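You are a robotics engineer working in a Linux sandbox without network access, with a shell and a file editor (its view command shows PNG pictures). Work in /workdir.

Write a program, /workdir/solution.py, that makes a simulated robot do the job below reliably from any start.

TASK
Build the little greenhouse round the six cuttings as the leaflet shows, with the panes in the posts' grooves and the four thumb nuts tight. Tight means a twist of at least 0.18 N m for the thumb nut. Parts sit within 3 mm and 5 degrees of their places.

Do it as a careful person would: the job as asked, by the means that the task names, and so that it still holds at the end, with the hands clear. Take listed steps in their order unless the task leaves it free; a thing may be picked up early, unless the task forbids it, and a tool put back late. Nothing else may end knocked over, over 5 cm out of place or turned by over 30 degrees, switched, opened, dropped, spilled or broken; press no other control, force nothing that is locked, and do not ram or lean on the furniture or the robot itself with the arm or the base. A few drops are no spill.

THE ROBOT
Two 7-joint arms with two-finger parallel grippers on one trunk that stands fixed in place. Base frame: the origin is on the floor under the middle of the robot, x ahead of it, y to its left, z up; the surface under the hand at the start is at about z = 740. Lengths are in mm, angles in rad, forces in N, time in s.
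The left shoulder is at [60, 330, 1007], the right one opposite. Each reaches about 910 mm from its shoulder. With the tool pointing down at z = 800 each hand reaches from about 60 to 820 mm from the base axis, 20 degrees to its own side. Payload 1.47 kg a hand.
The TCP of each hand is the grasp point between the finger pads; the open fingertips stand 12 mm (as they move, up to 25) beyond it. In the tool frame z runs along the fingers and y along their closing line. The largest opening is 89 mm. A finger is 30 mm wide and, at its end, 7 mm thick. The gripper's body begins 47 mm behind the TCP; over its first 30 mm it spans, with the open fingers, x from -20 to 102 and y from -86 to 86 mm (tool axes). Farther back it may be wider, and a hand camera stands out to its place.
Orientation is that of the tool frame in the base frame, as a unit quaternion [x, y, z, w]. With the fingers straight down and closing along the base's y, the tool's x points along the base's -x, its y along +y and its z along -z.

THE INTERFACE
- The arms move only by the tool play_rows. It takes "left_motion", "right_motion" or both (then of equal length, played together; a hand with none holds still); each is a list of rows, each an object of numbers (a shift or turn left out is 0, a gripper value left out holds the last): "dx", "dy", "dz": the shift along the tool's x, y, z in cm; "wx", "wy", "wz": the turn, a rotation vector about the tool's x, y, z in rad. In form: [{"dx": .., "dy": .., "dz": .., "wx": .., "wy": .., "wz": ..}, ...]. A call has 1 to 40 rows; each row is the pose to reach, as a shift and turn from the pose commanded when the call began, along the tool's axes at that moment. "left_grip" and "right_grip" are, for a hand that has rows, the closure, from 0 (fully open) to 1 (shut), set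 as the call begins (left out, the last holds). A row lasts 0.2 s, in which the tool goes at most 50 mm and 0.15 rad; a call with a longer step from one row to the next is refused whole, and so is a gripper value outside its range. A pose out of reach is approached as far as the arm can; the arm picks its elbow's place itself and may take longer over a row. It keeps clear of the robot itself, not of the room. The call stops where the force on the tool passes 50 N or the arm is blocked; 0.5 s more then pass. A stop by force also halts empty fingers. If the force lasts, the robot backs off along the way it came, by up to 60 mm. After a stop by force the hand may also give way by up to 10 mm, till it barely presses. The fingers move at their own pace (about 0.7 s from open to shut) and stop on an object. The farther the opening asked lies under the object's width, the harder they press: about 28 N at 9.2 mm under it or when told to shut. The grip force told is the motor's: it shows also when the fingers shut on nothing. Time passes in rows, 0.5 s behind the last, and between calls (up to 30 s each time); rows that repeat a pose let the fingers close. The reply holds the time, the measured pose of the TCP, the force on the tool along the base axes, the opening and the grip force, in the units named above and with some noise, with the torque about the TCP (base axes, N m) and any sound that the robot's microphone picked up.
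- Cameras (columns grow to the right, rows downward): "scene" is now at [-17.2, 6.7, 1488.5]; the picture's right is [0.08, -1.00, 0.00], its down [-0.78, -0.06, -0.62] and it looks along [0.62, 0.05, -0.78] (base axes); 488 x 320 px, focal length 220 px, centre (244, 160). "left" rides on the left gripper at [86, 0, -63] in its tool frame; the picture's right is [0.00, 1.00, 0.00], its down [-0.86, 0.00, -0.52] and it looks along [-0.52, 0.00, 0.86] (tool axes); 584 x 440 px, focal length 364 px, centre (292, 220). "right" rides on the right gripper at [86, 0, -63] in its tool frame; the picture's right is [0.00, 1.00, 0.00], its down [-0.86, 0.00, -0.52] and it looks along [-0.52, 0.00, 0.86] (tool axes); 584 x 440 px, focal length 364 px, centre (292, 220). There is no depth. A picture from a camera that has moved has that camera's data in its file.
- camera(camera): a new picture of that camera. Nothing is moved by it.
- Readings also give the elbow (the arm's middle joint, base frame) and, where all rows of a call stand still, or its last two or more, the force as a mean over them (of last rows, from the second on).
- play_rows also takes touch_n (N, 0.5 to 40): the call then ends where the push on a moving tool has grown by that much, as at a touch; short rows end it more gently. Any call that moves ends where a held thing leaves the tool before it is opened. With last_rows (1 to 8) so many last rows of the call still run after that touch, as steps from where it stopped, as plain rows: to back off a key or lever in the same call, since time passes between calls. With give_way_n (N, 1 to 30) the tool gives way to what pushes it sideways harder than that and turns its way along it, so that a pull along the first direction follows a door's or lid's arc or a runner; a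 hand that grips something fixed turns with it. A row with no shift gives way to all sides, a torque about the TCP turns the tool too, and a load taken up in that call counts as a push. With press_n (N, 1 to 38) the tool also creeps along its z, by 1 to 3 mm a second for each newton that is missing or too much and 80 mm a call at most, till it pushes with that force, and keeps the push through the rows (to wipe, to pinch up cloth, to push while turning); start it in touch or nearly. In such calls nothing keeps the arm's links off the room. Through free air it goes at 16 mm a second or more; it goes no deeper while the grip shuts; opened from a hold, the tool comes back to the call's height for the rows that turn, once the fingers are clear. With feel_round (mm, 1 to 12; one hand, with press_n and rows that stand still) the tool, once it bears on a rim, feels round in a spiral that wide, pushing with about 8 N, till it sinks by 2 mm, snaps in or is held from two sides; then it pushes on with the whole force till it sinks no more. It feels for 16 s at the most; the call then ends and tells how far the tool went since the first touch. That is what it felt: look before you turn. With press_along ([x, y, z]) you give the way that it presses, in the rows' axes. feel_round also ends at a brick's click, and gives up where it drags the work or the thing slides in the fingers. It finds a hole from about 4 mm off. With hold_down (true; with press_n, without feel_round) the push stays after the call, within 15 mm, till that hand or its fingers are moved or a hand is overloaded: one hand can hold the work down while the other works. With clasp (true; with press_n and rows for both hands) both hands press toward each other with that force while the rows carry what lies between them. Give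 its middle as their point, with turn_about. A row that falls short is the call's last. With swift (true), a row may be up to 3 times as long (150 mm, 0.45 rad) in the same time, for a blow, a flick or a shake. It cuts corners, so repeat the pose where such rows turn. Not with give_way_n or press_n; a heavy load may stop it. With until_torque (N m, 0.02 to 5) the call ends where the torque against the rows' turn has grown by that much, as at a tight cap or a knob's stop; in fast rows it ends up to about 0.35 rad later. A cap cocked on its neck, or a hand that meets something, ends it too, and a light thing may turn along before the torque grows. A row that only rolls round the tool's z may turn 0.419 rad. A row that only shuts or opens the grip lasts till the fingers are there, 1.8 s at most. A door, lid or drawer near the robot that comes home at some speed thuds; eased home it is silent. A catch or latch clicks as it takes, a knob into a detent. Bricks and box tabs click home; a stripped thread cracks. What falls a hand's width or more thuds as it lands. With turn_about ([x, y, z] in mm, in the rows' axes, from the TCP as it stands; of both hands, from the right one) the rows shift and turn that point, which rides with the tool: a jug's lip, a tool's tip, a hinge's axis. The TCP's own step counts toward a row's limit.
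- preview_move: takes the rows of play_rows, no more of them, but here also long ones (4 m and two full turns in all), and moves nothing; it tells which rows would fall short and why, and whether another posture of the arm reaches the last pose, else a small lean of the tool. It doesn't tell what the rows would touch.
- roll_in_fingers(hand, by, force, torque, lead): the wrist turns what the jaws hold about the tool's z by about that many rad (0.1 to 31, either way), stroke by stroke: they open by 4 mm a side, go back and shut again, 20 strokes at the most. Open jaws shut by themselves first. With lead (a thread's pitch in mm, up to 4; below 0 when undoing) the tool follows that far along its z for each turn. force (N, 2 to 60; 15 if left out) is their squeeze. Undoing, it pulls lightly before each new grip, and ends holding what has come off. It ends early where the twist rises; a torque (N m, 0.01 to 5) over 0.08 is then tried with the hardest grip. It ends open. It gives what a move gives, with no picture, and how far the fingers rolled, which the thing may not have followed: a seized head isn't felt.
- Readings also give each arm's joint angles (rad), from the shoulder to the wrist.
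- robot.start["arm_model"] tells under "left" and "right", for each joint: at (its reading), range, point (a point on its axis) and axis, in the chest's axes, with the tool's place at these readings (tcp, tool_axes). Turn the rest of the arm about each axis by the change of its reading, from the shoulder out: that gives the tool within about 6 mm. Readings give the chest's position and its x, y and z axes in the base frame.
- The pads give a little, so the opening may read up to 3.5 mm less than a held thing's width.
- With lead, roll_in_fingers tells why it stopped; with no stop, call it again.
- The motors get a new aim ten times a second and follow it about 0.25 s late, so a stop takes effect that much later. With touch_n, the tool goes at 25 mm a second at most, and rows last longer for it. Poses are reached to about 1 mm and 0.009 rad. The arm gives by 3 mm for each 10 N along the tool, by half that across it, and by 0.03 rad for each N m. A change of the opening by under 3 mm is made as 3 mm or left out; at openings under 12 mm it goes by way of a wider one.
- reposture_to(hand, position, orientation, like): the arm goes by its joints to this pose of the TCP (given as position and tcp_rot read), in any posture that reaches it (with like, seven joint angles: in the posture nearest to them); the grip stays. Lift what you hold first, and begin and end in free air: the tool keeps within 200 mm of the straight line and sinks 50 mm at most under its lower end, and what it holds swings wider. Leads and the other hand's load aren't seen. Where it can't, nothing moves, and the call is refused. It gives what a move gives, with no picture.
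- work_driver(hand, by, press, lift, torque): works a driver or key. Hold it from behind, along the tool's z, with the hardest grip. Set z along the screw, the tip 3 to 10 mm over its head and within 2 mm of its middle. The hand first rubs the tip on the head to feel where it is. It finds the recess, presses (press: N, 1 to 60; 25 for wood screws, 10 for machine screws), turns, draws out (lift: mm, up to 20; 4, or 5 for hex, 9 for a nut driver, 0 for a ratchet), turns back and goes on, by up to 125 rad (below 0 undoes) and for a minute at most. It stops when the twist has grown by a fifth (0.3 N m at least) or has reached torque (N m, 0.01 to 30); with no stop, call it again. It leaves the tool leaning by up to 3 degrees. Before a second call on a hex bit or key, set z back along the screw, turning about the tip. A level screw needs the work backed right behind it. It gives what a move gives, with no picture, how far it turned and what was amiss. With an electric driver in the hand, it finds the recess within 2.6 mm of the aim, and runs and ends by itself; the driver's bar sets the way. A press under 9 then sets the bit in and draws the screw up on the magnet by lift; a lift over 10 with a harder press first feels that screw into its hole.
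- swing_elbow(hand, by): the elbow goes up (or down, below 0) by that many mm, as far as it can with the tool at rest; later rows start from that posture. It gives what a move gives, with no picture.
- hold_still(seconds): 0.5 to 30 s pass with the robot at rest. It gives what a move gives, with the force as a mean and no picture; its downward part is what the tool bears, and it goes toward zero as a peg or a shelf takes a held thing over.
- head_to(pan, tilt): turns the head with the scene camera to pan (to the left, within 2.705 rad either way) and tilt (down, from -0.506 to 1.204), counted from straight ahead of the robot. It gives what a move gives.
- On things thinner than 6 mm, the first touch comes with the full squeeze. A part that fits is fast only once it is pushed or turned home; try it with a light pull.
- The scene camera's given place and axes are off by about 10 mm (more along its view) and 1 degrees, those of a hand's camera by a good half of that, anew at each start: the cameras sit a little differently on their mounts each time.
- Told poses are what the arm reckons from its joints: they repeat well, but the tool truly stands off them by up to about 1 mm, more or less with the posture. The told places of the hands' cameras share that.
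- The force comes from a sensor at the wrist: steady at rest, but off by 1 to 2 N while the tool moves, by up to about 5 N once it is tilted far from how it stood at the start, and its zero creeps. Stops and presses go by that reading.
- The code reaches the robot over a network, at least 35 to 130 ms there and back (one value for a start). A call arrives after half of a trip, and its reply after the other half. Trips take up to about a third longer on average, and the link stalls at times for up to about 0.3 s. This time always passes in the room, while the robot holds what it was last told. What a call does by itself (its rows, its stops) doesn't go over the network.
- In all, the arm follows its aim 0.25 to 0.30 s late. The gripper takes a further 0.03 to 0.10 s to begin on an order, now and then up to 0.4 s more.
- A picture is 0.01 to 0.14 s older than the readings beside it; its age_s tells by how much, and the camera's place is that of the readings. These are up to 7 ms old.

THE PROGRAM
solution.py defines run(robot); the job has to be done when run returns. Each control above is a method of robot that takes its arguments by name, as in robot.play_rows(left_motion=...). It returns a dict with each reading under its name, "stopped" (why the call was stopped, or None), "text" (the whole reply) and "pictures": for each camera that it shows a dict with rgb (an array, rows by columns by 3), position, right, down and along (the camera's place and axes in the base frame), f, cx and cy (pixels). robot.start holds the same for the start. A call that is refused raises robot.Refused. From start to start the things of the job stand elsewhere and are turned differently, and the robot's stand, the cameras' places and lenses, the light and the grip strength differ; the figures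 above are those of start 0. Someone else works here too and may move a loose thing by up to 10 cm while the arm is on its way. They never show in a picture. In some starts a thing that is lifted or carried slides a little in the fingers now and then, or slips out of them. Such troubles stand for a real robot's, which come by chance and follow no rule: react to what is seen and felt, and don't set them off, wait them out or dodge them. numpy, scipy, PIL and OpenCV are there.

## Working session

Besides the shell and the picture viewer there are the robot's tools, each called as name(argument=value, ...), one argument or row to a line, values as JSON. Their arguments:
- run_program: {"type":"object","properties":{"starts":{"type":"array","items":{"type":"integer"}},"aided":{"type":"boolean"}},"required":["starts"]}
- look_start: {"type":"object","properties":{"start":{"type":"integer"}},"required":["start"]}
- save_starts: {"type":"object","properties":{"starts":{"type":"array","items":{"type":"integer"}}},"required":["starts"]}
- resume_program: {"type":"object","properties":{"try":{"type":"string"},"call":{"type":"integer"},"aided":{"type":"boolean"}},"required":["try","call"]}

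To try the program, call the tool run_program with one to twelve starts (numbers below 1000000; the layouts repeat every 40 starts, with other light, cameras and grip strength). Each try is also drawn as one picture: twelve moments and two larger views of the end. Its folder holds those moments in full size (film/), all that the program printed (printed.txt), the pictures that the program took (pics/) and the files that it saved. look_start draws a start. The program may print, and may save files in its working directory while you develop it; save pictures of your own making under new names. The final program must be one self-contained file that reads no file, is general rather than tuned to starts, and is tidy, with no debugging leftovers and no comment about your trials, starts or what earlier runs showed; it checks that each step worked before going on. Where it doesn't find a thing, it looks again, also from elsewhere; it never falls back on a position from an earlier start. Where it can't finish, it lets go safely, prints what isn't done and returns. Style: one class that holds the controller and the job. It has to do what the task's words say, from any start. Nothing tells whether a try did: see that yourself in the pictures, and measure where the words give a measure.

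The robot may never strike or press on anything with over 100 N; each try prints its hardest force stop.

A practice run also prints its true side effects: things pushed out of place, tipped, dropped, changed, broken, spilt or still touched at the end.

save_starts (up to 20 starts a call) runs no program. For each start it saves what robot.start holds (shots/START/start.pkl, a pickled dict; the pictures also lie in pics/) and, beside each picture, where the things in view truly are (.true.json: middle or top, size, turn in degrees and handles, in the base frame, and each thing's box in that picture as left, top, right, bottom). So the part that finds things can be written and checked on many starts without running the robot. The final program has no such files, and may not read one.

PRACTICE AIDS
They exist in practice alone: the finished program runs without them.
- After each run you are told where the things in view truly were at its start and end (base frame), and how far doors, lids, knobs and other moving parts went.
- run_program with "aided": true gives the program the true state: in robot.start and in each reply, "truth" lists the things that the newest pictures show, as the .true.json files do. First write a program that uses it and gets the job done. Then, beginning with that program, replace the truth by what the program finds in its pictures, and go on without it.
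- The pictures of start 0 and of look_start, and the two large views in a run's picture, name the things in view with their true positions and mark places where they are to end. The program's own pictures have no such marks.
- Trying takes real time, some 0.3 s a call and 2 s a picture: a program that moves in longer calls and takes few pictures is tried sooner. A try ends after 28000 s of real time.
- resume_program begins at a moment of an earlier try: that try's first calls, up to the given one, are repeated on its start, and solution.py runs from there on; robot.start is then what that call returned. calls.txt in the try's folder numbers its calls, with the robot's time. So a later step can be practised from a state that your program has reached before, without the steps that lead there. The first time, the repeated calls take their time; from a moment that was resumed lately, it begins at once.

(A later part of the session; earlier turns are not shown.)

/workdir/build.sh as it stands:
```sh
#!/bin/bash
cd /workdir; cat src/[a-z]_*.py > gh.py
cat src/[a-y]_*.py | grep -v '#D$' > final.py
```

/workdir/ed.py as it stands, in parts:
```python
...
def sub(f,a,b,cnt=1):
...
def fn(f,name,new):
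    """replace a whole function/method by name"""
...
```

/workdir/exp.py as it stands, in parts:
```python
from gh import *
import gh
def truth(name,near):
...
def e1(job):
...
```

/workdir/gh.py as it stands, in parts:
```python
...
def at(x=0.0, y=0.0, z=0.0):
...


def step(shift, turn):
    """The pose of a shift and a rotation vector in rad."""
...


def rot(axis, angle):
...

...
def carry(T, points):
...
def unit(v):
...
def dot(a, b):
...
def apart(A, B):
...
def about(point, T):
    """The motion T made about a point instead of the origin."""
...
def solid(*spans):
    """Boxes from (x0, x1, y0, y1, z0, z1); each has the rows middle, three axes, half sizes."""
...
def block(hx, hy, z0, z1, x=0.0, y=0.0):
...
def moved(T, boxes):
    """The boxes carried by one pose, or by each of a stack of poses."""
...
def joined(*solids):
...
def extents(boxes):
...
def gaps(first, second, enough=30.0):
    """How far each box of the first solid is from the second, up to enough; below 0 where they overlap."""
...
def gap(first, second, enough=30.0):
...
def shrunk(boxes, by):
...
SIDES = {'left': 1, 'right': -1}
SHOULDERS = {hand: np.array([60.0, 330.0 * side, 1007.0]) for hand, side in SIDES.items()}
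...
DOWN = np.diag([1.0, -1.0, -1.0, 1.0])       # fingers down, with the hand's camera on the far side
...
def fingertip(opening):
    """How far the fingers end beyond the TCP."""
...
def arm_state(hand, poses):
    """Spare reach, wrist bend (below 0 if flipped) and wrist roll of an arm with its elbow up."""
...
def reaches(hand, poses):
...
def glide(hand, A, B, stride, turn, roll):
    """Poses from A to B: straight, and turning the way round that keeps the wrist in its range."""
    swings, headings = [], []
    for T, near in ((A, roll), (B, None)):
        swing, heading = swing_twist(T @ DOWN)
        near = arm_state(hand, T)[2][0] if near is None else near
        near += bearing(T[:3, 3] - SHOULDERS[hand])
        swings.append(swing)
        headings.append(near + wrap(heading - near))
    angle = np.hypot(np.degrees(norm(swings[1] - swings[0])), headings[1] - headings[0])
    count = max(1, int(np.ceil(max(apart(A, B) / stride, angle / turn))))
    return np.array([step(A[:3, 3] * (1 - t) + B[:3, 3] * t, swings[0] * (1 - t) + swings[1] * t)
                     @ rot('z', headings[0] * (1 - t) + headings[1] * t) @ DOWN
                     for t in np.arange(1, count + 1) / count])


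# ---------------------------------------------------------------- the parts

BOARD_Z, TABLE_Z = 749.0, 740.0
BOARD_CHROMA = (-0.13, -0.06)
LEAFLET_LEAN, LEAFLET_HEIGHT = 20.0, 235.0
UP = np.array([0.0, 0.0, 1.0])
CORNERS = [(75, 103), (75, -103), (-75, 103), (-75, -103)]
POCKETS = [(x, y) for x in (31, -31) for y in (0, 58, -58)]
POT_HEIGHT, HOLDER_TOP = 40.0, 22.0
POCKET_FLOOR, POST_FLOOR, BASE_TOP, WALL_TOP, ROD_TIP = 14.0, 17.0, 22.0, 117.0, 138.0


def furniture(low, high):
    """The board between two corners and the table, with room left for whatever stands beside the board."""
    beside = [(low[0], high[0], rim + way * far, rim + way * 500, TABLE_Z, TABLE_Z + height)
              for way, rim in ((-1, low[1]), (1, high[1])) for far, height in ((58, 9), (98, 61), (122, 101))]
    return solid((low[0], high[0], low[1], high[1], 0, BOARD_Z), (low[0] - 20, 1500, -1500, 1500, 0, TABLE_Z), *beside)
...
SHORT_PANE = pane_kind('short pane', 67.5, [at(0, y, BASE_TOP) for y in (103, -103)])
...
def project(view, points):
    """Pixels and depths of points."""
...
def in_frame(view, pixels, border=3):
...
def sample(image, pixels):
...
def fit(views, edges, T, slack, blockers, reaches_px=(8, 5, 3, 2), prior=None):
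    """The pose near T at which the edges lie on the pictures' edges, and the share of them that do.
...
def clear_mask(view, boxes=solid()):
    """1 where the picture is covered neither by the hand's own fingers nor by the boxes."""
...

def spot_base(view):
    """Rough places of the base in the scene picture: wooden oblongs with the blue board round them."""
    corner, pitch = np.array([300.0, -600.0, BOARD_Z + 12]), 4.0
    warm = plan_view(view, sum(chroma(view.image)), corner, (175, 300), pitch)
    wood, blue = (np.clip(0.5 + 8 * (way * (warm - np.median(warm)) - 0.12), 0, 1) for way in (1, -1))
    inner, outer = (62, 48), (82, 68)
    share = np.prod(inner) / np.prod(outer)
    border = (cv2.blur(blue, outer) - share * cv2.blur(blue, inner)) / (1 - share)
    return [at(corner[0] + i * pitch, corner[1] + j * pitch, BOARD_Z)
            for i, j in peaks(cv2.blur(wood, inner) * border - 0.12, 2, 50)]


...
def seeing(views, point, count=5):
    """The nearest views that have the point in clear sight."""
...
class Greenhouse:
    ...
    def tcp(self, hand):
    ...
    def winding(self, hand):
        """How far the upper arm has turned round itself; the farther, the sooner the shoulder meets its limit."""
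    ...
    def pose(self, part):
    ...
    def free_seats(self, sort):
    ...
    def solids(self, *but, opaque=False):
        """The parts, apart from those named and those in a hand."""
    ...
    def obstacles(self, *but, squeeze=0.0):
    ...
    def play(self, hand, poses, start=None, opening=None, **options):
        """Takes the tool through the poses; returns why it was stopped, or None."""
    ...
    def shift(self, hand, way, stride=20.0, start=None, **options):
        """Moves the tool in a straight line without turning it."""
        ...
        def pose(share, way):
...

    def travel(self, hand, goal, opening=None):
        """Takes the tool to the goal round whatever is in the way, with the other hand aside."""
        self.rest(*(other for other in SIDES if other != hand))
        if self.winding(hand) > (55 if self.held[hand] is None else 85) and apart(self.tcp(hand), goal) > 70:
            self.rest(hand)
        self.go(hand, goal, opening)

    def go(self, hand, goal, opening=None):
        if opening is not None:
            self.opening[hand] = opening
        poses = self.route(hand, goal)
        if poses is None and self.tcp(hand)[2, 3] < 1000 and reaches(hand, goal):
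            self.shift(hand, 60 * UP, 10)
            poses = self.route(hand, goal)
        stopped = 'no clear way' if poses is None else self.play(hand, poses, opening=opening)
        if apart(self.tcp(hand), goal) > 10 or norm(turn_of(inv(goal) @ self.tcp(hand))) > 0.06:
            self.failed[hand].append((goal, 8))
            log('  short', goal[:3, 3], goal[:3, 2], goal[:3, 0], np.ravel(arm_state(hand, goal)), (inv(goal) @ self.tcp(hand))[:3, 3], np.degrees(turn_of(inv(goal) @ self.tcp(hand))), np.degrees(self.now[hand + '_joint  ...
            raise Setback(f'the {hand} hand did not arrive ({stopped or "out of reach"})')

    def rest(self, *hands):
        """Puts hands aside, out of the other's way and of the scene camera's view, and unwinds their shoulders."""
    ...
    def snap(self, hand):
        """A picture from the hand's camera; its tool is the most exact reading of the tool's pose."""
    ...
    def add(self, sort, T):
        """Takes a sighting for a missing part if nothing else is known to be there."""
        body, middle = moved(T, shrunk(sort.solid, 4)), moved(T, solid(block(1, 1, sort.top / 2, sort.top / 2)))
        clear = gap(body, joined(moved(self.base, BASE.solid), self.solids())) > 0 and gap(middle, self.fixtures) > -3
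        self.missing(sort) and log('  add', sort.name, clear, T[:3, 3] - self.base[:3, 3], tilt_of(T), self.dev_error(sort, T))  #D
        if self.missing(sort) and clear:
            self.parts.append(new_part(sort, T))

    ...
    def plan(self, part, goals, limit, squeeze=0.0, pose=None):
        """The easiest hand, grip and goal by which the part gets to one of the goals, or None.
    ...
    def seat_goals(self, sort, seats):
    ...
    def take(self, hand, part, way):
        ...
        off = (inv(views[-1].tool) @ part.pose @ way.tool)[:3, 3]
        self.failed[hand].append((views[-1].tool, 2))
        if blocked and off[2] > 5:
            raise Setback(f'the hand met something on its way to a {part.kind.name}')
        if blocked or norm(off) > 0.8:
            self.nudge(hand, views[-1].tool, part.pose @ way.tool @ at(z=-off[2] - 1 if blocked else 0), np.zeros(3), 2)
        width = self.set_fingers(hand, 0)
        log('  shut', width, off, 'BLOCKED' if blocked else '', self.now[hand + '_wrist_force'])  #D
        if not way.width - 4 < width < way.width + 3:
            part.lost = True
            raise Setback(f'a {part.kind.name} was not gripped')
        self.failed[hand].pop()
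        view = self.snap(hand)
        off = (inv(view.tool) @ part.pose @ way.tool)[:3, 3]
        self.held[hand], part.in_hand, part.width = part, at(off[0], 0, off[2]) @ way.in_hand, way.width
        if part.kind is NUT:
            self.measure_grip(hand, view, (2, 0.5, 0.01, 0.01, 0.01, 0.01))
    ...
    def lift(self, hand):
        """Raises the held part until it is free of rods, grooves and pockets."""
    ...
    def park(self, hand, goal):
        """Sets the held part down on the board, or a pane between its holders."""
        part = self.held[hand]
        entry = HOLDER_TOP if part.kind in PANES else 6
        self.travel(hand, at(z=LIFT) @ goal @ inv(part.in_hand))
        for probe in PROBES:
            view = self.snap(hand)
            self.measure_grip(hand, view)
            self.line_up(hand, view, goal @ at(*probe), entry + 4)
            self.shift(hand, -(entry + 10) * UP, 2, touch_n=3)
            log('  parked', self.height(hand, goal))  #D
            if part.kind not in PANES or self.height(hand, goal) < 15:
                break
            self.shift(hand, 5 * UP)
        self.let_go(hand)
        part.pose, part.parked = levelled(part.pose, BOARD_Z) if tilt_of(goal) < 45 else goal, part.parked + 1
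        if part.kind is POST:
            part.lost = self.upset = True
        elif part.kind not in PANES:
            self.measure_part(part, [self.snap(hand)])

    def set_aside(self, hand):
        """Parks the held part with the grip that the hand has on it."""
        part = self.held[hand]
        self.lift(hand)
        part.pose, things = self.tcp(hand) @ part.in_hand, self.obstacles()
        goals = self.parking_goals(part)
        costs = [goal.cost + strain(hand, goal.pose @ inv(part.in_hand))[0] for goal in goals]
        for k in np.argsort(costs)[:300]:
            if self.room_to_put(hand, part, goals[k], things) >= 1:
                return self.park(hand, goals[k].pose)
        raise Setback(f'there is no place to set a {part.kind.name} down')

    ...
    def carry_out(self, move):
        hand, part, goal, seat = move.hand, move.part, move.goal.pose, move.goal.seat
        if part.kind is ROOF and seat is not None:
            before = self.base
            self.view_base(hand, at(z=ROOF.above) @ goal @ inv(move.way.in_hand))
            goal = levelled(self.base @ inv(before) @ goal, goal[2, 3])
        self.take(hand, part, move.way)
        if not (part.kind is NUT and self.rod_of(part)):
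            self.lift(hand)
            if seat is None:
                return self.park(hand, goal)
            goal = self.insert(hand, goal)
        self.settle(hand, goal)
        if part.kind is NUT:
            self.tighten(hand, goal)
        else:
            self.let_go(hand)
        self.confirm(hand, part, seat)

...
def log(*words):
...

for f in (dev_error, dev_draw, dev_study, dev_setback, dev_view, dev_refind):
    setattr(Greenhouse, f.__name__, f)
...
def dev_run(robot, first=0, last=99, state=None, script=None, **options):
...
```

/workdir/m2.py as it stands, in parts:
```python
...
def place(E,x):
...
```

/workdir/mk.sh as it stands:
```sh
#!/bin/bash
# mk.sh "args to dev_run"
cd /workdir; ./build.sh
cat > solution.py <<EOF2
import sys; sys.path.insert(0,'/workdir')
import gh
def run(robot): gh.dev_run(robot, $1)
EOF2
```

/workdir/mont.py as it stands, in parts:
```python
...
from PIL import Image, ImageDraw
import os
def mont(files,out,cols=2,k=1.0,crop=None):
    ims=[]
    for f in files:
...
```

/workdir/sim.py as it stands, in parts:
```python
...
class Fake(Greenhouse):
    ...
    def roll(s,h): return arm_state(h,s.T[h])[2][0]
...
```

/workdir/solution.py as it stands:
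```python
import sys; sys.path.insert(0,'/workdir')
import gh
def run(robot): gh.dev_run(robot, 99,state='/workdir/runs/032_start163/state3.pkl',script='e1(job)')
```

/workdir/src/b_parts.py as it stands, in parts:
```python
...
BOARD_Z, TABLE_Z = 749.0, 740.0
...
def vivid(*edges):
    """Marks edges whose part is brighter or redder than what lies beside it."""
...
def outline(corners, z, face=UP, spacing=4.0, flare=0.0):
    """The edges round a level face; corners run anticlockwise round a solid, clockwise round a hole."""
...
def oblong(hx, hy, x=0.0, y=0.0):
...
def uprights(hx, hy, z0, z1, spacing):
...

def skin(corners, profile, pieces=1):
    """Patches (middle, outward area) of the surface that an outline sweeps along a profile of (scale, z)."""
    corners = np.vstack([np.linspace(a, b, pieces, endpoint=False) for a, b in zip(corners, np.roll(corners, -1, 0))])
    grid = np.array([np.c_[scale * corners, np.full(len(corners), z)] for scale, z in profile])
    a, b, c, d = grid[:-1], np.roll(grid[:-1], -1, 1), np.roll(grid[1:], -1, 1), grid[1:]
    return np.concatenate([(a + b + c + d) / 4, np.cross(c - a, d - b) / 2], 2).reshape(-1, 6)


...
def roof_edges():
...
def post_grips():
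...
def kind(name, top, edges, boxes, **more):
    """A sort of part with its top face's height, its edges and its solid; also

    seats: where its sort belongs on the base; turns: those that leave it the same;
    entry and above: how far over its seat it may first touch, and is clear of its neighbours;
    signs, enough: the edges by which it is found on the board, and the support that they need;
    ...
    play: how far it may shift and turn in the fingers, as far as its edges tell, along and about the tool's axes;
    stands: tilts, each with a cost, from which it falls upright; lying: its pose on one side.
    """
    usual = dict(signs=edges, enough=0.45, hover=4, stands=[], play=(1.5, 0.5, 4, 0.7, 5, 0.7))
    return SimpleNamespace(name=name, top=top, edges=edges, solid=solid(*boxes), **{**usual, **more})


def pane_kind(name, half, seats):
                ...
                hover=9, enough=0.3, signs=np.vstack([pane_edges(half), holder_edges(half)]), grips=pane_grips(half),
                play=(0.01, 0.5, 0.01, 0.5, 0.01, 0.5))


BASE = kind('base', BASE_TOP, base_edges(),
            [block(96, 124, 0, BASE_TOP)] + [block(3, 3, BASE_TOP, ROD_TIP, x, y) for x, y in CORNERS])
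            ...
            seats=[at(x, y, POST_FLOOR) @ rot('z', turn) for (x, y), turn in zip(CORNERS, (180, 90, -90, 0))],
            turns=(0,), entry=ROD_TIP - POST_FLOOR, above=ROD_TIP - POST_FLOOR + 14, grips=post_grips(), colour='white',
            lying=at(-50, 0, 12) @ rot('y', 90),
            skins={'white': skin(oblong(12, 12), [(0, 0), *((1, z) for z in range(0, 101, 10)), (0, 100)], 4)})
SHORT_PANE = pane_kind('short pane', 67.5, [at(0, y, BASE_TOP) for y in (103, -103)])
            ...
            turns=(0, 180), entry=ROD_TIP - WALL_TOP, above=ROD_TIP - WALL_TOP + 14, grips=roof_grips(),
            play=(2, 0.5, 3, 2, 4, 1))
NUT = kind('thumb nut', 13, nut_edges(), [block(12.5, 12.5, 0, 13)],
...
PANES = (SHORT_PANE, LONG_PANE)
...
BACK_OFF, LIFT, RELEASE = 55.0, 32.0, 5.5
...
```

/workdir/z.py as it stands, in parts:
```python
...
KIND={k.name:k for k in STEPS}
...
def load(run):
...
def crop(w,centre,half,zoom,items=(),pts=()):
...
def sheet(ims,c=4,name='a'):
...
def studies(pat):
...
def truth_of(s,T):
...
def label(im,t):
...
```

View /workdir/v/a.png

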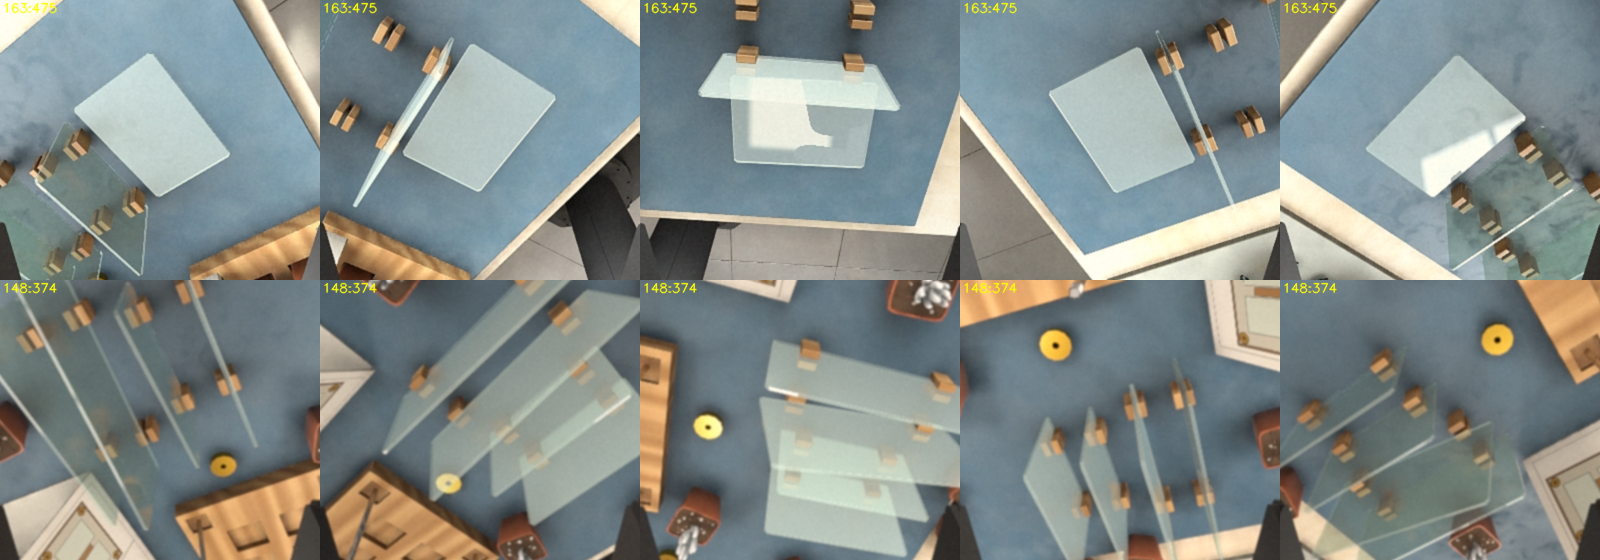

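```bash
cd /workdir && cat >> exp.py <<'EOF'
def flat(t):
    return at(*t['centre'][:2],BOARD_Z+1.5)@rot('z',t['yaw'])@rot('x',90)@at(z=-47)
def e2(job):
    hand='right'; part=[p for p in job.parts if p.lost][0]
    c=np.array([636.,-291,752]); part.pose=flat(dict(centre=c,yaw=-89))
    T=at(*c)@at(15,0,fingertip(50)+8)@DOWN
    job.travel(hand,at(z=20)@T,50)
    print(job.shift(hand,-35*UP,4,touch_n=3)[:20],job.tcp(hand)[:3,3],job.now['right_wrist_force'])
    job.shift(hand,(-60,0,0),8,press_n=5); print(job.tcp(hand)[:3,3],job.now['right_wrist_force'])
    job.snap(hand); print(truth('short pane',c))
    s=job.tcp(hand)
    job.play(hand,[s@rot('z',a) for a in (3,6,9,12,15,18,18)],s,press_n=5); job.snap(hand); print(truth('short pane',c))
    s=job.tcp(hand)
    job.play(hand,[s@rot('z',-a) for a in (3,6,9,12,15,18,18)],s,press_n=5); job.snap(hand); print(truth('short pane',c))
    job.shift(hand,(-55,0,0),8,press_n=5); print(job.tcp(hand)[:3,3],job.now['right_wrist_force'])
    job.shift(hand,60*UP,10); job.snap(hand); t=truth('short pane',c); print(t)
    part.pose=flat(t); part.lost=False
    if part.pose[0,2]>0: part.pose=part.pose@about((0,0,47),rot('x',180))
    mv=job.plan(part,job.seat_goals(SHORT_PANE,job.free_seats(SHORT_PANE)),60)
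    print(mv and (mv.cost,mv.hand,mv.way.lean,mv.way.cost,(part.pose@mv.way.tool)))
EOF
./mk.sh "99,state='/workdir/runs/033_start163/end.pkl',script='e2(job)'"
```

```text
(no output)
```

resume_program(
  try="033_start163",
  call=475,
  aided=true,
)

```text
start 163: the program ran to its end; ended at 802 s after 13 calls; force stops 0; side effects: none; picture: runs/034_start163/film.png
truly, at the start (base frame, mm): cocoon cutting middle [546.0, -219.0, 791.0], turned 6.0 degrees; cocoon cutting middle [569.0, -318.0, 791.0], turned -103.0 degrees; cocoon cutting middle [739.0, -399.0, 791.0], turned 53.0 degrees; cocoon cutting middle [678.0, -179.0, 791.0], turned -9.0 degrees; cocoon cutting middle [541.0, -486.0, 763.0], turned 94.0 degrees; cocoon cutting middle [636.0, -288.0, 791.0], turned -83.0 degrees; corner post middle [580.0, 420.0, 799.0], turned 0.0 degrees; corner post middle [580.0, 358.0, 799.0], turned -180.0 degrees; corner post middle [580.0, 296.0, 799.0], turned -90.0 degrees; corner post middle [580.0, 234.0, 799.0], turned 90.0 degrees; long pane middle [835.0, -285.0, 796.0], turned -90.0 degrees; long pane middle [790.0, -285.0, 796.0], turned -90.0 degrees; short pane middle [745.0, -285.0, 796.0], turned -90.0 degrees; short pane middle [700.0, -285.0, 796.0], turned -90.0 degrees; greenhouse roof middle [733.0, 244.0, 765.0], turned -1.0 degrees; thumb nut middle [503.0, -82.0, 751.0], turned 101.0 degrees
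truly, at the end (base frame, mm): cocoon cutting middle [587.0, 16.0, 805.0], turned 0.0 degrees; cocoon cutting middle [650.0, 16.0, 805.0], turned -90.0 degrees; cocoon cutting middle [650.0, -41.0, 805.0], turned 90.0 degrees; cocoon cutting middle [586.0, -42.0, 805.0], turned 90.0 degrees; cocoon cutting middle [649.0, 74.0, 805.0], turned -91.0 degrees; cocoon cutting middle [586.0, 74.0, 805.0], turned 0.0 degrees; corner post middle [543.0, -88.0, 816.0], turned 0.0 degrees; corner post middle [693.0, 119.0, 816.0], turned -180.0 degrees; corner post middle [543.0, 119.0, 816.0], turned -90.0 degrees; corner post middle [693.0, -87.0, 816.0], turned 90.0 degrees; long pane middle [835.0, -285.0, 796.0], turned -90.0 degrees; long pane middle [790.0, -285.0, 796.0], turned -90.0 degrees; short pane middle [533.0, -291.0, 750.0], turned -89.0 degrees; short pane middle [699.0, -285.0, 796.0], turned -90.0 degrees; greenhouse roof middle [733.0, 244.0, 765.0], turned -1.0 degrees; thumb nut middle [536.0, 193.0, 755.0], turned 143.0 degrees
stopped in row 9 (ri [ 652.4 -292.2  775. ] [0.1, 0.4, 0.3]
[ 594.  -291.4  774.7] [2.0, -0.2, 4.7]
{'name': 'short pane', 'centre': [586.0, -290.0, 750.0], 'size': [135.0, 3.0, 94.0], 'yaw': -89.0, 'tilt': 90, 'foot_top_z': [749.0, 752.0]}
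{'name': 'short pane', 'centre': [586.0, -290.0, 750.0], 'size': [135.0, 3.0, 94.0], 'yaw': -90.0, 'tilt': 90, 'foot_top_z': [749.0, 752.0]}
{'name': 'short pane', 'centre': [587.0, -290.0, 750.0], 'size': [135.0, 3.0, 94.0], 'yaw': -89.0, 'tilt': 90, 'foot_top_z': [749.0, 752.0]}
[ 539.5 -292.2  774.9] [1.9, 0.3, 3.5]
{'name': 'short pane', 'centre': [699.0, -285.0, 796.0], 'size': [135.0, 3.0, 94.0], 'yaw': -90.0, 'tilt': 2, 'foot_top_z': [749.0, 843.0]}
None
ok
calls 488
```

```bash
cd /workdir && cat sim.py && cat ed.py && python3 -c "
import cv2; print(cv2.__version__, hasattr(cv2,'createLineSegmentDetector'))"
```

```text
import sys,time,gh
from gh import *
from lay import things
class Fake(Greenhouse):
    def __init__(s,n):
        s.T={h:at(330,500*SIDES[h],1080)@DOWN for h in SIDES}
        super().__init__(SimpleNamespace(start={})); s.out=[]
        T=things(n); X0,Y0=max([t['centre'][:2] for t in T if 'post' in t['name']],key=lambda c:c[1]); xb,yb=X0+135,Y0-405
        s.base=s.base_home=at(xb,yb,749); low=np.array([xb-202,yb-450.]); high=np.array([xb+300,yb+450.]); s.board=low,high
        beside = [(low[0], high[0], y, y + way * 400, TABLE_Z, TABLE_Z + height) for way, rim in ((-1, low[1]), (1, high[1])) for y, height in ((rim + 95 * way, 68), (rim + 120 * way, 110))]
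        s.fixtures=joined(furniture(low,high),moved(at(xb+152,yb,749)@rot('y',20),solid((-2,150,-212,212,-20,235))))
        for t in T:
            k=[k for k in STEPS if k.name in t['name']]
            if not k: continue
            k=k[0]; y=t['yaw']; r=(y+45)%90-45
            R=rot('z',y-90*(k is ROOF))
            if t['tilt']: R=rot('y',-t['tilt']) if k is NUT else rot('z',r)@rot('x',t['tilt']) if t['tilt']>45 else rot('x',t['tilt'])@rot('z',r)
            P=at(*t['centre'])@R@at(z=-t['size'][2]/2)
            if not t['tilt']: P[2,3]=749
            s.parts.append(SimpleNamespace(kind=k,pose=P,seat=None,lost=False,parked=0,in_hand=None,width=None))
            if k in PANES: s.fixtures=joined(s.fixtures,moved(P,solid(*[block(8,10,0,22,q*k.solid[0,4,0]*2/3) for q in (1,-1)])))
        while len(s.loose(NUT))<4:
            P=at(xb+s.random.uniform(-190,100),yb+s.random.uniform(-440,440),749) if len(s.loose(NUT))<3 else at(xb+s.random.uniform(-20,100),yb-s.random.uniform(150,190),749)
            if gap(moved(at(z=3)@P,NUT.solid),s.obstacles())>2.9 and gap(moved(P,NUT.solid),joined(s.solids(),moved(s.base,BASE.solid)))>12: s.parts.append(SimpleNamespace(kind=NUT,pose=P,seat=None,lost=False,parked=0,in_hand=None,width=None))
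        s.out.append('%d (%d,%d)'%(n,xb,yb))
    def tcp(s,h): return s.T[h]
    def roll(s,h): return arm_state(h,s.T[h])[2][0]
    def play(s,h,poses,start=None,opening=None,**k):
        if opening: s.opening[h]=opening
        s.T[h]=list(poses)[-1]
    def dev_setback(s,t): raise RuntimeError(t)
    def next_move(s,a,b):
        if len(s.out)>22: raise Setback('loop')
        return super().next_move(a,b)
    def carry_out(s,m):
        h,p,w,g=m.hand,m.part,m.way,m.goal
        s.travel(h,p.pose@w.tool@at(z=-BACK_OFF),s.opening_for(p,w)); sk=np.degrees(norm(turn_of(w.in_hand@w.tool)))
        s.T[h]=at(z=LIFT)@p.pose@w.tool; s.held[h],p.in_hand,p.width=p,w.in_hand,w.width
        s.travel(h,at(z=g.above)@g.pose@inv(w.in_hand)); s.held[h]=None; p.seat=g.seat; p.pose=g.pose if g.seat is not None or tilt_of(g.pose)>45 else levelled(g.pose,BOARD_Z); p.parked+=g.seat is None
        s.T[h]=g.pose@inv(w.in_hand)@at(z=-BACK_OFF); s.opening[h]=w.width+RELEASE
        if g.seat is None or m.cost>6 or abs(w.lean)>15 or sk>1 or p.kind in PANES+(ROOF,):
            s.out.append('%s%s%s%d%s:%.0f'%({'cutting':'c','post':'p','short pane':'S','long pane':'L','roof':'R','thumb nut':'n'}[p.kind.name],('_' if tilt_of(g.pose)>45 else '*%d'%tilt_of(g.pose)) if g.seat is None else '',h[0],w.lean,'~%d'%round(sk) if sk>1 else '',m.cost))
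    def slide_base(s,goal,grips,ease=0):
        h,w=s.pinch_for(goal,grips); s.out.append('drag%d'%apart(goal,s.base)); 
        if gap(moved([at(z=3)@goal,at(z=3,x=(goal-s.base)[0,3]/2)@s.base],BASE.solid),s.solids(*[p for p in s.parts if p.seat is not None]))<3: s.out.append('HIT!')
        s.base=goal
gh.print=gh.log=lambda *a:None
def main():
  for n in (map(int,sys.argv[1:]) if sys.argv[1:] else range(40)):
    j=Fake(n); t=time.time()
    try:
        for st in j.stages()[1:-1]: st()
    except (Setback,RuntimeError) as e: j.out.append('FAIL '+str(e))
    print(' '.join(j.out),'%.0fs'%(time.time()-t),flush=True)
if __name__=='__main__': main()
A='/workdir/src/a_geo.py'; B='/workdir/src/b_parts.py'; C='/workdir/src/c_sight.py'; J='/workdir/src/e_job.py'; Z='/workdir/src/z_dev.py'
def sub(f,a,b,cnt=1):
    s=open(f).read(); assert a in s,(f,a); open(f,'w').write(s.replace(a,b,cnt))
def fn(f,name,new):
    """replace a whole function/method by name"""
    import re
    s=open(f).read(); m=re.search(r'^( *)(@staticmethod\n *)?def %s\('%name,s,re.M); assert m,name
    ind=m.group(1); rest=s[m.end():]
    e=re.search(r'\n\n+(?=%s(?:def |class |@|# -|[A-Z_]+[ ,])|def |class |[A-Z_]+[ ,])'%ind,rest)
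    end=m.end()+(e.start()+1 if e else len(rest))
    new=new.strip('\n')+'\n' if new.strip() else ''
    tail=s[end:] if new else s[end:].lstrip('\n')
    open(f,'w').write(s[:m.start()]+new+tail)
4.12.0 True
```

```bash
cd /workdir && python3 - <<'EOF'
from ed import *
sub(A,'''                     for t in np.arange(1, count + 1) / count])
''','''                     for t in np.arange(1, count + 1) / count])


def raised(hand, T, height, lean, inward=0.0, aside=0.0):
    """The pose raised to a height, and leant or drawn in as far as the arm needs to reach it."""
    toward = unit((SHOULDERS[hand] - T[:3, 3]) * (1, 1, 0))
    across = np.cross(UP, toward)
    T = at(*(inward * toward + aside * across + max(0, height - T[2, 3]) * UP)) @ T
    for _ in range(12):
        if arm_state(hand, T)[0][0] < 8:
            T = (about(T[:3, 3], step((0, 0, 0), 0.04 * across)) if lean else at(*(8 * toward))) @ T
    return T


def bottoms(poses, boxes):
    """The height of the solid's lowest point in each pose."""
    boxes = moved(poses, boxes)
    return (boxes[:, 0, 2] - extents(boxes)[:, 2]).reshape(len(poses), -1).min(1)
''')
fn(J,'route','''
    def harm(self, hand, poses, things):
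        """How much would come of it if the held part slipped out along these poses of the tool."""
        part = self.held[hand]
        poses = poses @ part.in_hand
        middles, lowest = poses[:, :2, 3] + part.kind.top / 2 * poses[:, :2, 2], bottoms(poses, part.kind.solid)
        reach, tops = extents(things)[:, :2] + 10, things[:, 0, 2] + extents(things)[:, 2]
        below = (abs(middles[:, None] - things[:, 0, :2]) < reach).all(2) & (tops < lowest[:, None] + 5)
        floors = np.where(below, tops, TABLE_Z).max(1)
        brink = np.exp(-np.maximum(middles[:, 0] - self.board[0][0], -40) / 50)
        return (0.3 + 3 * brink + (lowest - floors) / 40 * (1 + 8 * brink) + 2 * (floors > BOARD_Z + 1)).sum()

    def low_ways(self, hand, start, goal, things, tight):
        """Ways that keep the held part just above whatever it passes, the most harmless first."""
        body, ways = self.body(hand), []
        direct = glide(hand, start, goal, 25, 6, self.roll(hand))
        low, high = np.sort([start[:2, 3], goal[:2, 3]], axis=0) + [(-60, -60), (150, 60)]
        for k in range(40):
            via = direct[self.random.integers(len(direct))].copy()
            via[:2, 3] = self.random.uniform(low, high) if k else via[:2, 3]
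            line = np.concatenate([[start], glide(hand, start, via, 25, 6, self.roll(hand)), glide(hand, via, goal, 25, 6, None)])
            line[1:-1, 2, 3] += BOARD_Z + 16 - bottoms(line[1:-1], body)
            todo = np.arange(1, len(line) - 1)
            for _ in range(24):
                todo = todo[tight(line[todo])] if len(todo) else todo
                line[todo, 2, 3] += 10
            index = np.arange(len(line))
            line[:, 2, 3] = (line[:, 2, 3] - 50 * np.maximum(abs(index - index[:, None]) - 1, 0)).max(1)
            line = [start, *line, goal]
            rows = np.concatenate([np.linspace(A, B, 1 + int(apart(A, B) / 26), endpoint=False) for A, B in zip(line, line[1:])])
            ways.append((self.harm(hand, rows, things), line[1:-1]))
        return [way for _, way in sorted(ways, key=lambda way: way[0])]

    def route(self, hand, start, goal):
        """Poses that lead to the goal within reach and clear of everything, or None."""
        body, things, empty = self.body(hand), self.obstacles(), self.held[hand] is None
        room = [gap(moved(T, body), things) for T in (start, goal)]
        spare_now, bend_now, _ = np.ravel(arm_state(hand, start))

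        def tight(poses):
            need = np.minimum(*[min(0.6 * clear, clear - 1) + 0.15 * norm(poses[:, :2, 3] - T[:2, 3], axis=1)
                                for T, clear in zip((start, goal), room)])
            return gaps(moved(poses, body), things, 15).reshape(len(poses), -1).min(1) < np.minimum(need, 14)

        def passable(poses):
            spare, bend, _ = arm_state(hand, poses)
            return spare.min() >= min(1, spare_now - 1) and bend.min() >= min(15, bend_now - 3) and not tight(poses).any()

        def ways():
            if empty or apart(start, goal) < 130:
                yield []
            if not empty:
                yield from self.low_ways(hand, start, goal, things, tight)
            for height, lean in itertools.product([*range(820, 1000, 22), 1040, 1100], (False, True)):
                yield [raised(hand, T, height, lean) for T in (start, goal)]
            for lean in (False, True) * 60:
                height = self.random.uniform(850, 1130)
                yield [raised(hand, T, height - self.random.uniform(0, 60), lean, *self.random.uniform((0, -80), (120, 80)))
                       for T in (start, goal)]

        for way in ways():
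            stations = [start, *way, goal]
            legs = [(A, B, self.roll(hand) if i < 2 else None)
                    for i, (A, B) in enumerate(zip(stations, stations[1:])) if B is goal or not np.allclose(A, B)]
            if passable(np.concatenate([glide(hand, A, B, 8, 2.5, roll) for A, B, roll in legs])):
                legs = [glide(hand, A, B, *((45, 7.5) if empty else (26, 6.5)), roll) for A, B, roll in legs]
                empty or self.dev_route(hand, start, goal, way, np.concatenate(legs), things)  #D
                return [T for leg in legs for T in [*leg, *leg[-1:]][:None if len(leg) > 2 else -1]] + [goal]
        return None
''')
fn(J,'travel','''
    def travel(self, hand, goal, opening=None):
        """Takes the tool to the goal round whatever is in the way, with the other hand aside."""
        self.rest(*(other for other in SIDES if other != hand))
        if self.held[hand] is None and self.winding(hand) > 55 and apart(self.tcp(hand), goal) > 70:
            self.rest(hand)
        self.go(hand, goal, opening)

    def headroom(self, hand):
        """How far the hand has to rise straight up for its part to be free of the board, rods, grooves and pockets."""
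        part, things = self.held[hand], self.obstacles()
        if part is None:
            return 0
        body = moved(self.tcp(hand) @ part.in_hand, shrunk(part.kind.solid, 1.5))
        return next((z for z in range(0, 190, 3) if gap(moved([at(z=z - 12), at(z=z)], body), things) > 0), LIFT)
''')
sub(J,'''        poses = self.route(hand, goal)
        if poses is None and self.tcp(hand)[2, 3] < 1000 and reaches(hand, goal):
            self.shift(hand, 60 * UP, 10)
            poses = self.route(hand, goal)
        stopped = 'no clear way' if poses is None else self.play(hand, poses, opening=opening)
''','''        rise = self.headroom(hand)
        poses = self.route(hand, at(z=rise) @ self.tcp(hand), goal)
        if poses is None and self.tcp(hand)[2, 3] < 1000 and reaches(hand, goal):
            rise += 60
            poses = self.route(hand, at(z=rise) @ self.tcp(hand), goal)
        stopped = 'no clear way' if poses is None else self.shift(hand, rise * UP, 5) or self.play(hand, poses, opening=opening)
''')
fn(J,'lift','')
sub(J,'''            self.lift(hand)
            if seat is None:''','''            if seat is None:''')
sub(J,'''        self.lift(hand)
        part.pose, things''','''        part.pose, things''')
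sub(J,"self.travel(hand, at(z=LIFT) @ goal @ inv(part.in_hand))","self.travel(hand, at(z=entry + 10) @ goal @ inv(part.in_hand))")
sub(J,"        if not way.width - 4 < width < way.width + 3:","        if not way.width - 4 < width < way.width + (3 if way.square else 12):")
sub(J,'''        body, middle = moved(T, shrunk(sort.solid, 4)), moved(T, solid(block(1, 1, sort.top / 2, sort.top / 2)))
        clear = gap(body, joined(moved(self.base, BASE.solid), self.solids())) > 0 and gap(middle, self.fixtures) > -3
''','''        middle = moved(T, solid(block(1, 1, sort.top / 2, sort.top / 2)))
        twins = [moved(self.pose(part), part.kind.solid[:2]) for part in self.parts if part.kind.colour == sort.colour]
        clear = gap(middle, joined(*twins)) > 3 and gap(middle, self.obstacles()) > -4
''')
sub(B,"usual = dict(signs=edges,","usual = dict(colour=None, signs=edges,")
sub(Z,'''for f in (dev_error,''','''def dev_route(self, hand, start, goal, way, poses, things):
    part = self.held[hand]
    if apart(start, goal) > 100:
        h = bottoms(poses @ part.in_hand, part.kind.solid) - BOARD_Z
        log('  route', 'low' if len(way) > 2 else 'HIGH', len(poses), 'harm %.0f' % self.harm(hand, poses, things), np.round(h[::3]).astype(int))


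for f in (dev_route, dev_error,''')
sub('sim.py',"    def roll(s,h)","    def winding(s,h): return 0\n    def roll(s,h)")
sub('sim.py',"s.T[h]=list(poses)[-1]","poses=list(poses)\n        if poses: s.T[h]=poses[-1]")
sub('sim.py',"s.T[h]=at(z=LIFT)@p.pose@w.tool;","s.T[h]=p.pose@w.tool;")
sub('sim.py',"s.travel(h,at(z=g.above)@g.pose","s.travel(h,at(z=g.above if g.seat is not None else 16)@g.pose")
sub('sim.py',"gh.print=gh.log=lambda *a:None","import os\ngh.print=lambda *a:None\nif not os.environ.get('V'): gh.log=gh.print")
sub('sim.py',"low=np.array([xb-202,","low=np.array([xb-204,")
sub('sim.py',"            if k in PANES: s.fixtures","            if k in PANES: s.holders.append(P); s.fixtures")
EOF
./build.sh; time V=1 python3 sim.py 3 | cut -c1-150
```

```text
3 (715,15) drag95 c_r-80:23 c*0l-40:12 n*0l0:9 pr20:3 Sr0:1 Sr15:2 Lr-5~5:3 Lr20~16:23 Rl-5:2 n*0r5:4 61s
real	1m4.550s
user	0m58.841s
sys	0m0.305s
```

```bash
cd /workdir && python3 - <<'EOF'
from ed import *
sub('sim.py',"gh.print=lambda *a:None\nif not os.environ.get('V'): gh.log=gh.print","if not os.environ.get('V'): gh.log=gh.print=lambda *a:None")
EOF
V=1 python3 sim.py 3 | grep -E "route|move" | cut -c1-130
```

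```text
move cutting right seat lean 0 0.84 0.00 [-74. -234. 0.] 0.00 [31. 0. 14.]
 route low 21 harm 77 [16 36 16 51 66 51 74]
move cutting right seat lean 0 0.84 0.00 [-51. -333. 0.] 0.00 [-31. 0. 14.]
 route low 19 harm 102 [16 56 46 66 66 66 74]
move cutting right seat lean 5 1.04 0.00 [16. -303. 0.] 0.00 [-31. 58. 14.]
 route low 26 harm 120 [16 53 96 106 86 101 116 116 74]
move cutting right seat lean 0 1.81 0.90 [58. -194. 0.] 0.00 [-31. -58. 14.]
 route low 20 harm 74 [16 16 56 56 66 86 74]
move cutting right seat lean 5 3.83 0.90 [119. -414. 0.] 0.00 [31. -58. 14.]
 route low 28 harm 92 [16 16 33 66 66 66 83 126 126 74]
move cutting right park 82 lean -80 23.05 0.90 [-81.91 -459.41 8.88] 83.00 [-16. -227. 17.4]
 route low 19 harm 42 [16 16 16 16 16 16 13]
move cutting left park 0 lean -40 11.83 0.90 [-16. -227. 17.4] 82.50 [54. 388. 0.]
 route low 42 harm 180 [38 87 117 125 117 116 147 156 125 83 47 46 27 18]
move cutting left seat lean 0 2.46 0.90 [54. 388. 0.] 0.00 [31. 58. 14.]
 route low 22 harm 96 [16 26 36 56 66 116 116 74]
move thumb nut left park 0 lean 0 8.85 2.00 [-112.09 -97. -2.26] 49.00 [36.68 385.68 0.]
 route low 40 harm 201 [27 49 96 116 116 107 77 86 66 46 26 26 16 16]
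move post left seat lean 0 0.85 0.00 [-40. 405. 0.] 0.00 [-75. -103. 17.]
 route low 35 harm 172 [16 36 36 36 26 26 36 83 116 116 136 156]
move post left seat lean 0 0.84 0.00 [-40. 343. 0.] 0.00 [75. 103. 17.]
 route low 23 harm 83 [26 26 26 46 46 89 139 156]
move post left seat lean 0 0.84 0.00 [-40. 281. 0.] 0.00 [-75. 103. 17.]
 route low 23 harm 133 [26 26 26 26 56 89 139 156]
move post right seat lean 20 2.80 0.00 [-40. 219. 0.] 0.00 [75. -103. 17.]
 route low 21 harm 85 [16 36 76 116 116 116 156]
move short pane right seat lean 0 1.03 0.00 [125. -300. 0.] 0.00 [0. -103. 22.]
 route low 27 harm 106 [36 106 116 116 91 36 73 123 156]
move short pane right seat lean 15 2.26 0.33 [80. -300. 0.] 0.00 [0. 103. 22.]
 route low 29 harm 107 [36 36 37 74 123 156 141 116 126 149]
move long pane right seat lean -5 3.50 1.73 [170. -300. 0.] 0.00 [-75. 0. 22.]
 route low 35 harm 204 [38 38 36 27 16 16 90 136 135 157 157 157]
move long pane right seat lean 20 22.54 18.57 [215. -300. 0.] 0.00 [75. 0. 22.]
 route low 20 harm 52 [27 36 36 36 66 119 149]
move roof left seat lean -5 1.52 0.00 [113. 229. 0.] 0.00 [0. 0. 117.]
 route low 21 harm 93 [34 102 146 156 156 156 157]
move thumb nut right seat lean 0 2.75 0.00 [-83.12 -425.46 0.] 0.00 [-75. 103. 127.]
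 route low 34 harm 147 [16 16 16 26 76 126 146 156 166 166 156 153]
move thumb nut left seat lean 0 2.75 0.00 [36.68 385.68 0.] 0.00 [75. 103. 127.]
 route low 21 harm 46 [16 16 16 43 86 129 156]
move thumb nut left seat lean 0 2.93 0.00 [140.85 363.22 0.] 0.00 [-75. -103. 127.]
 route low 30 harm 97 [16 16 26 69 126 156 156 166 166 156]
move thumb nut right park 0 lean 5 3.82 1.50 [147.8 -179.18 0.] 0.00 [6.68 -214.32 0.]
 route low 9 harm 10 [16 26 16]
move thumb nut right seat lean 0 2.80 0.00 [6.68 -214.32 0.] 0.00 [75. -103. 127.]
 route low 14 harm 44 [16 76 86 146 156]
```

```bash
cd /workdir && python3 - <<'EOF'
from ed import *
sub(B,'''def skin(corners''','''def frame(hx, hy, top, spacing):
    """All twelve edges of a box."""
    return np.vstack([outline(oblong(hx, hy), top, UP, spacing), outline(oblong(hx, hy), 0, -UP, spacing),
                      uprights(hx, hy, 0, top, spacing)])


def skin(corners''')
sub(B,'''    stands: tilts,''','''    fallen: the edges that show when it has fallen over; wire: a few of them; spines: its long edges and their halves;
    stands: tilts,''')
sub(B,"usual = dict(colour=None, signs=edges,","usual = dict(colour=None, signs=edges, fallen=edges,")
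sub(B,'''                play=(0.01, 0.5, 0.01, 0.5, 0.01, 0.5))''','''                play=(0.01, 0.5, 0.01, 0.5, 0.01, 0.5), fallen=vivid(frame(half, 1.5, 94, 6)), wire=frame(half, 0.01, 94, 26),
                spines=[(at(), half), (at(half, 0, 47) @ rot('y', 90), 47)])''')
sub(B,'''grips=post_grips(), colour='white',
            lying=at(-50, 0, 12) @ rot('y', 90),
            skins={'white': skin(oblong(12, 12), [(0, 0), *((1, z) for z in range(0, 101, 10)), (0, 100)], 4)})''','''grips=post_grips(),
            lying=at(-50, 0, 12) @ rot('y', 90), wire=frame(12, 12, 100, 14), spines=[(at(12, 12, 50) @ rot('y', 90), 50)])''')
sub(B,'''            play=(2, 0.5, 3, 2, 4, 1))''','''            play=(2, 0.5, 3, 2, 4, 1), wire=roof_edges()[::6],
            spines=[(at(90, 0, 10) @ rot('z', 90), 118), (at(0, 118, 10), 90)])''')
sub(C,'''def spot_base(view):''','''def edge_field(view):
    """At each pixel the direction across an edge, with its angle doubled; the clearer the edge, the longer."""
    gx, gy = view.slopes
    field = ((gx + 1j * gy) ** 2).sum(2) / ((gx ** 2 + gy ** 2).sum(2) + 25) * clear_mask(view)
    return cv2.GaussianBlur(np.float32(np.dstack([field.real, field.imag])), (0, 0), 1.5)


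def edginess(views, points, ways):
    """For each row of points: how well the views show edges that run these ways there."""
    total = count = 0
    for view in views:
        pixels = project(view, points)[0]
        dx, dy = np.moveaxis(unit(project(view, points + ways)[0] - pixels), -1, 0)
        field = sample(view.field, pixels)
        total = total + field[..., 0] * (dy * dy - dx * dx) - 2 * field[..., 1] * dx * dy
        count = count + in_frame(view, pixels)
    return (total / np.maximum(count, 3)).mean(1)


def segments(view):
    """The rays to both ends of each straight edge in the picture."""
    found = cv2.createLineSegmentDetector().detect(np.clip(view.image.mean(2), 0, 255).astype(np.uint8))[0]
    ends = np.zeros((0, 2, 2)) if found is None else found.reshape(-1, 2, 2)
    ends = ends[norm(ends[:, 1] - ends[:, 0], axis=1) > 24]
    return unit(np.dstack([(ends - view.centre) / view.f, np.ones((len(ends), 2))]) @ view.pose[:3, :3].T)


def space_lines(views, low, high, known, count):
    """The ends of the clearest straight edges in space between low and high that belong to nothing known."""
    for view in views:
        view.field, view.rays = edge_field(view), segments(view)
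    lines, scores, chosen = [np.zeros((0, 2, 3))], [[]], []
    for a, b in itertools.permutations(views, 2):
        eye, other = a.pose[:3, 3], b.pose[:3, 3]
        planes = unit(np.cross(b.rays[:, 0], b.rays[:, 1]))
        depths = (planes @ (other - eye))[:, None] / (np.einsum('iek,jk->ije', a.rays, planes) + 1e-9)
        ends = eye + depths[..., None] * a.rays[:, None]
        sight = unit(ends.mean(2) - other)
        between = dot(np.cross(b.rays[:, 0], sight), np.cross(sight, b.rays[:, 1])) > 0
        ends = ends[between & ((ends > [*low, TABLE_Z - 3]) & (ends < [*high, BOARD_Z + 220])).all((2, 3))]
        lengths = norm(ends[:, 1] - ends[:, 0], axis=1)
        if len(ends):
            points = np.linspace(ends[:, 0], ends[:, 1], 7, axis=1)
            lines.append(ends)
            scores.append((edginess(views, points, (ends[:, 1:] - ends[:, :1]) / 100) - 0.25) * np.minimum(lengths, 90))
    lines, scores = np.concatenate(lines), np.concatenate(scores)
    for k in np.argsort(-scores)[:1500]:
        dots = solid(*[block(0, 0, z, z, x, y) for x, y, z in np.linspace(*lines[k], 5)])
        if (len(chosen) < count and scores[k] > 0 and (gaps(dots, known, 5) > 3).sum() > 1
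                and all(norm(np.cross(lines[k] - a, unit(b - a)), axis=1).max() > 6 for a, b in chosen)):
            chosen.append(lines[k])
    return chosen


def fallen_guesses(views, sort, low, high, known):
    """Poses of a part between low and high, turned any way, in which its edges run along those in the pictures."""
    turns, guesses = np.array([rot('x', angle) for angle in range(0, 360, 3)]), []
    for a, b in space_lines(views, low, high, known, 12):
        line = step((a + b) / 2, Rotation.align_vectors([b - a], [(1, 0, 0)])[0].as_rotvec())
        poses = np.concatenate([line @ rot('z', way) @ at(x=slide) @ turns @ inv(spine) for way in (0, 180)
                                for spine, half in sort.spines
                                for slide in np.arange(-half - 3, half + 4, 5) if abs(slide) + norm(b - a) / 2 < half + 9]
                               + [np.zeros((0, 4, 4))])
        poses = poses[bottoms(poses, sort.solid) > TABLE_Z - 6] if len(poses) else poses
        if len(poses):
            axes = poses[:, :3, :3].transpose(0, 2, 1)
            scores = edginess(seeing(views, (a + b) / 2), sort.wire[:, :3] @ axes + poses[:, None, :3, 3], sort.wire[:, 3:6] @ axes)
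            guesses.append((scores.max(), poses[scores.argmax()]))
    return sorted(guesses, key=lambda guess: -guess[0])


def spot_base(view):''')
EOF
./build.sh; cat > t12.py <<'EOF'
from z import *
import sys,time
ims=[]
def known_of(s):
    d=s.file.rsplit('/',1)[0]; n=int(s.file.split('study')[1][:-4]); rec=None
    with open(d+'/views.pkl','rb') as f:
        while True:
            try: r=pickle.load(f)
            except EOFError: break
            if r['n']<=n: rec=r
    return joined(moved(rec['base'],BASE.solid),*[moved(T,KIND[k].solid) for k,T,_ in rec['parts'] if not(k==s.sort.name and norm((T[:3,3]-s.place)[:2])<60 and '033' in d)])
for pat in sys.argv[1:]:
  run,n=pat.split(':')
  for s in studies(run):
    if s.file.endswith('study%s.pkl'%n):
        t=time.time(); kn=known_of(s)
        G=fallen_guesses(s.views,s.sort,s.place[:2]-170,s.place[:2]+170,kn); print(s.tag,'%.1fs'%(time.time()-t))
        F=[]
        for sc,T in G[:6]:
            T,sup=fit(s.views,s.sort.fallen,T,(4,4,4,5,5,5),s.blockers); F.append((sup,T)); print('  %.2f %.2f'%(sc,sup),truth_of(s,T))
        T=max(F,key=lambda f:f[0])[1]
        for w in s.views[:5]: ims.append(label(crop(w,project(w,carry(T,(0,0,47)))[0],(150,120),1,[(s.sort.fallen,T)]),s.tag))
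sheet(ims,5)
EOF
python3 t12.py '033*:475' '032_start164:653' '031*:374'
```

```text
163:475 0.7s
  0.63 0.53 [-0.4  0.5  0.2] t89/90
  0.62 0.54 [-0.4  0.5  0.2] t90/90
  0.58 0.54 [-0.4  0.5  0.2] t89/90
  0.43 0.61 [ 0.1  0.7 -0.3] t177/2
164:653 1.4s
  0.56 0.61 [-0.5  2.1 -1.2] t52/53
  0.56 0.61 [-0.5  2.1 -1.2] t52/53
  0.56 0.61 [-0.5  2.1 -1.2] t127/53
  0.53 0.61 [-0.5  2.1 -1.2] t127/53
  0.36 0.12 t41 z783
  0.34 0.50 t158 z798
148:374 3.2s
  0.50 0.55 [-0.1  0.1 -0.5] t10/10
  0.49 0.55 [-0.1  0.1 -0.5] t169/10
  0.47 0.38 t31 z793
  0.45 0.45 t151 z794
  0.44 0.36 t147 z794
  0.40 0.37 t150 z797
```

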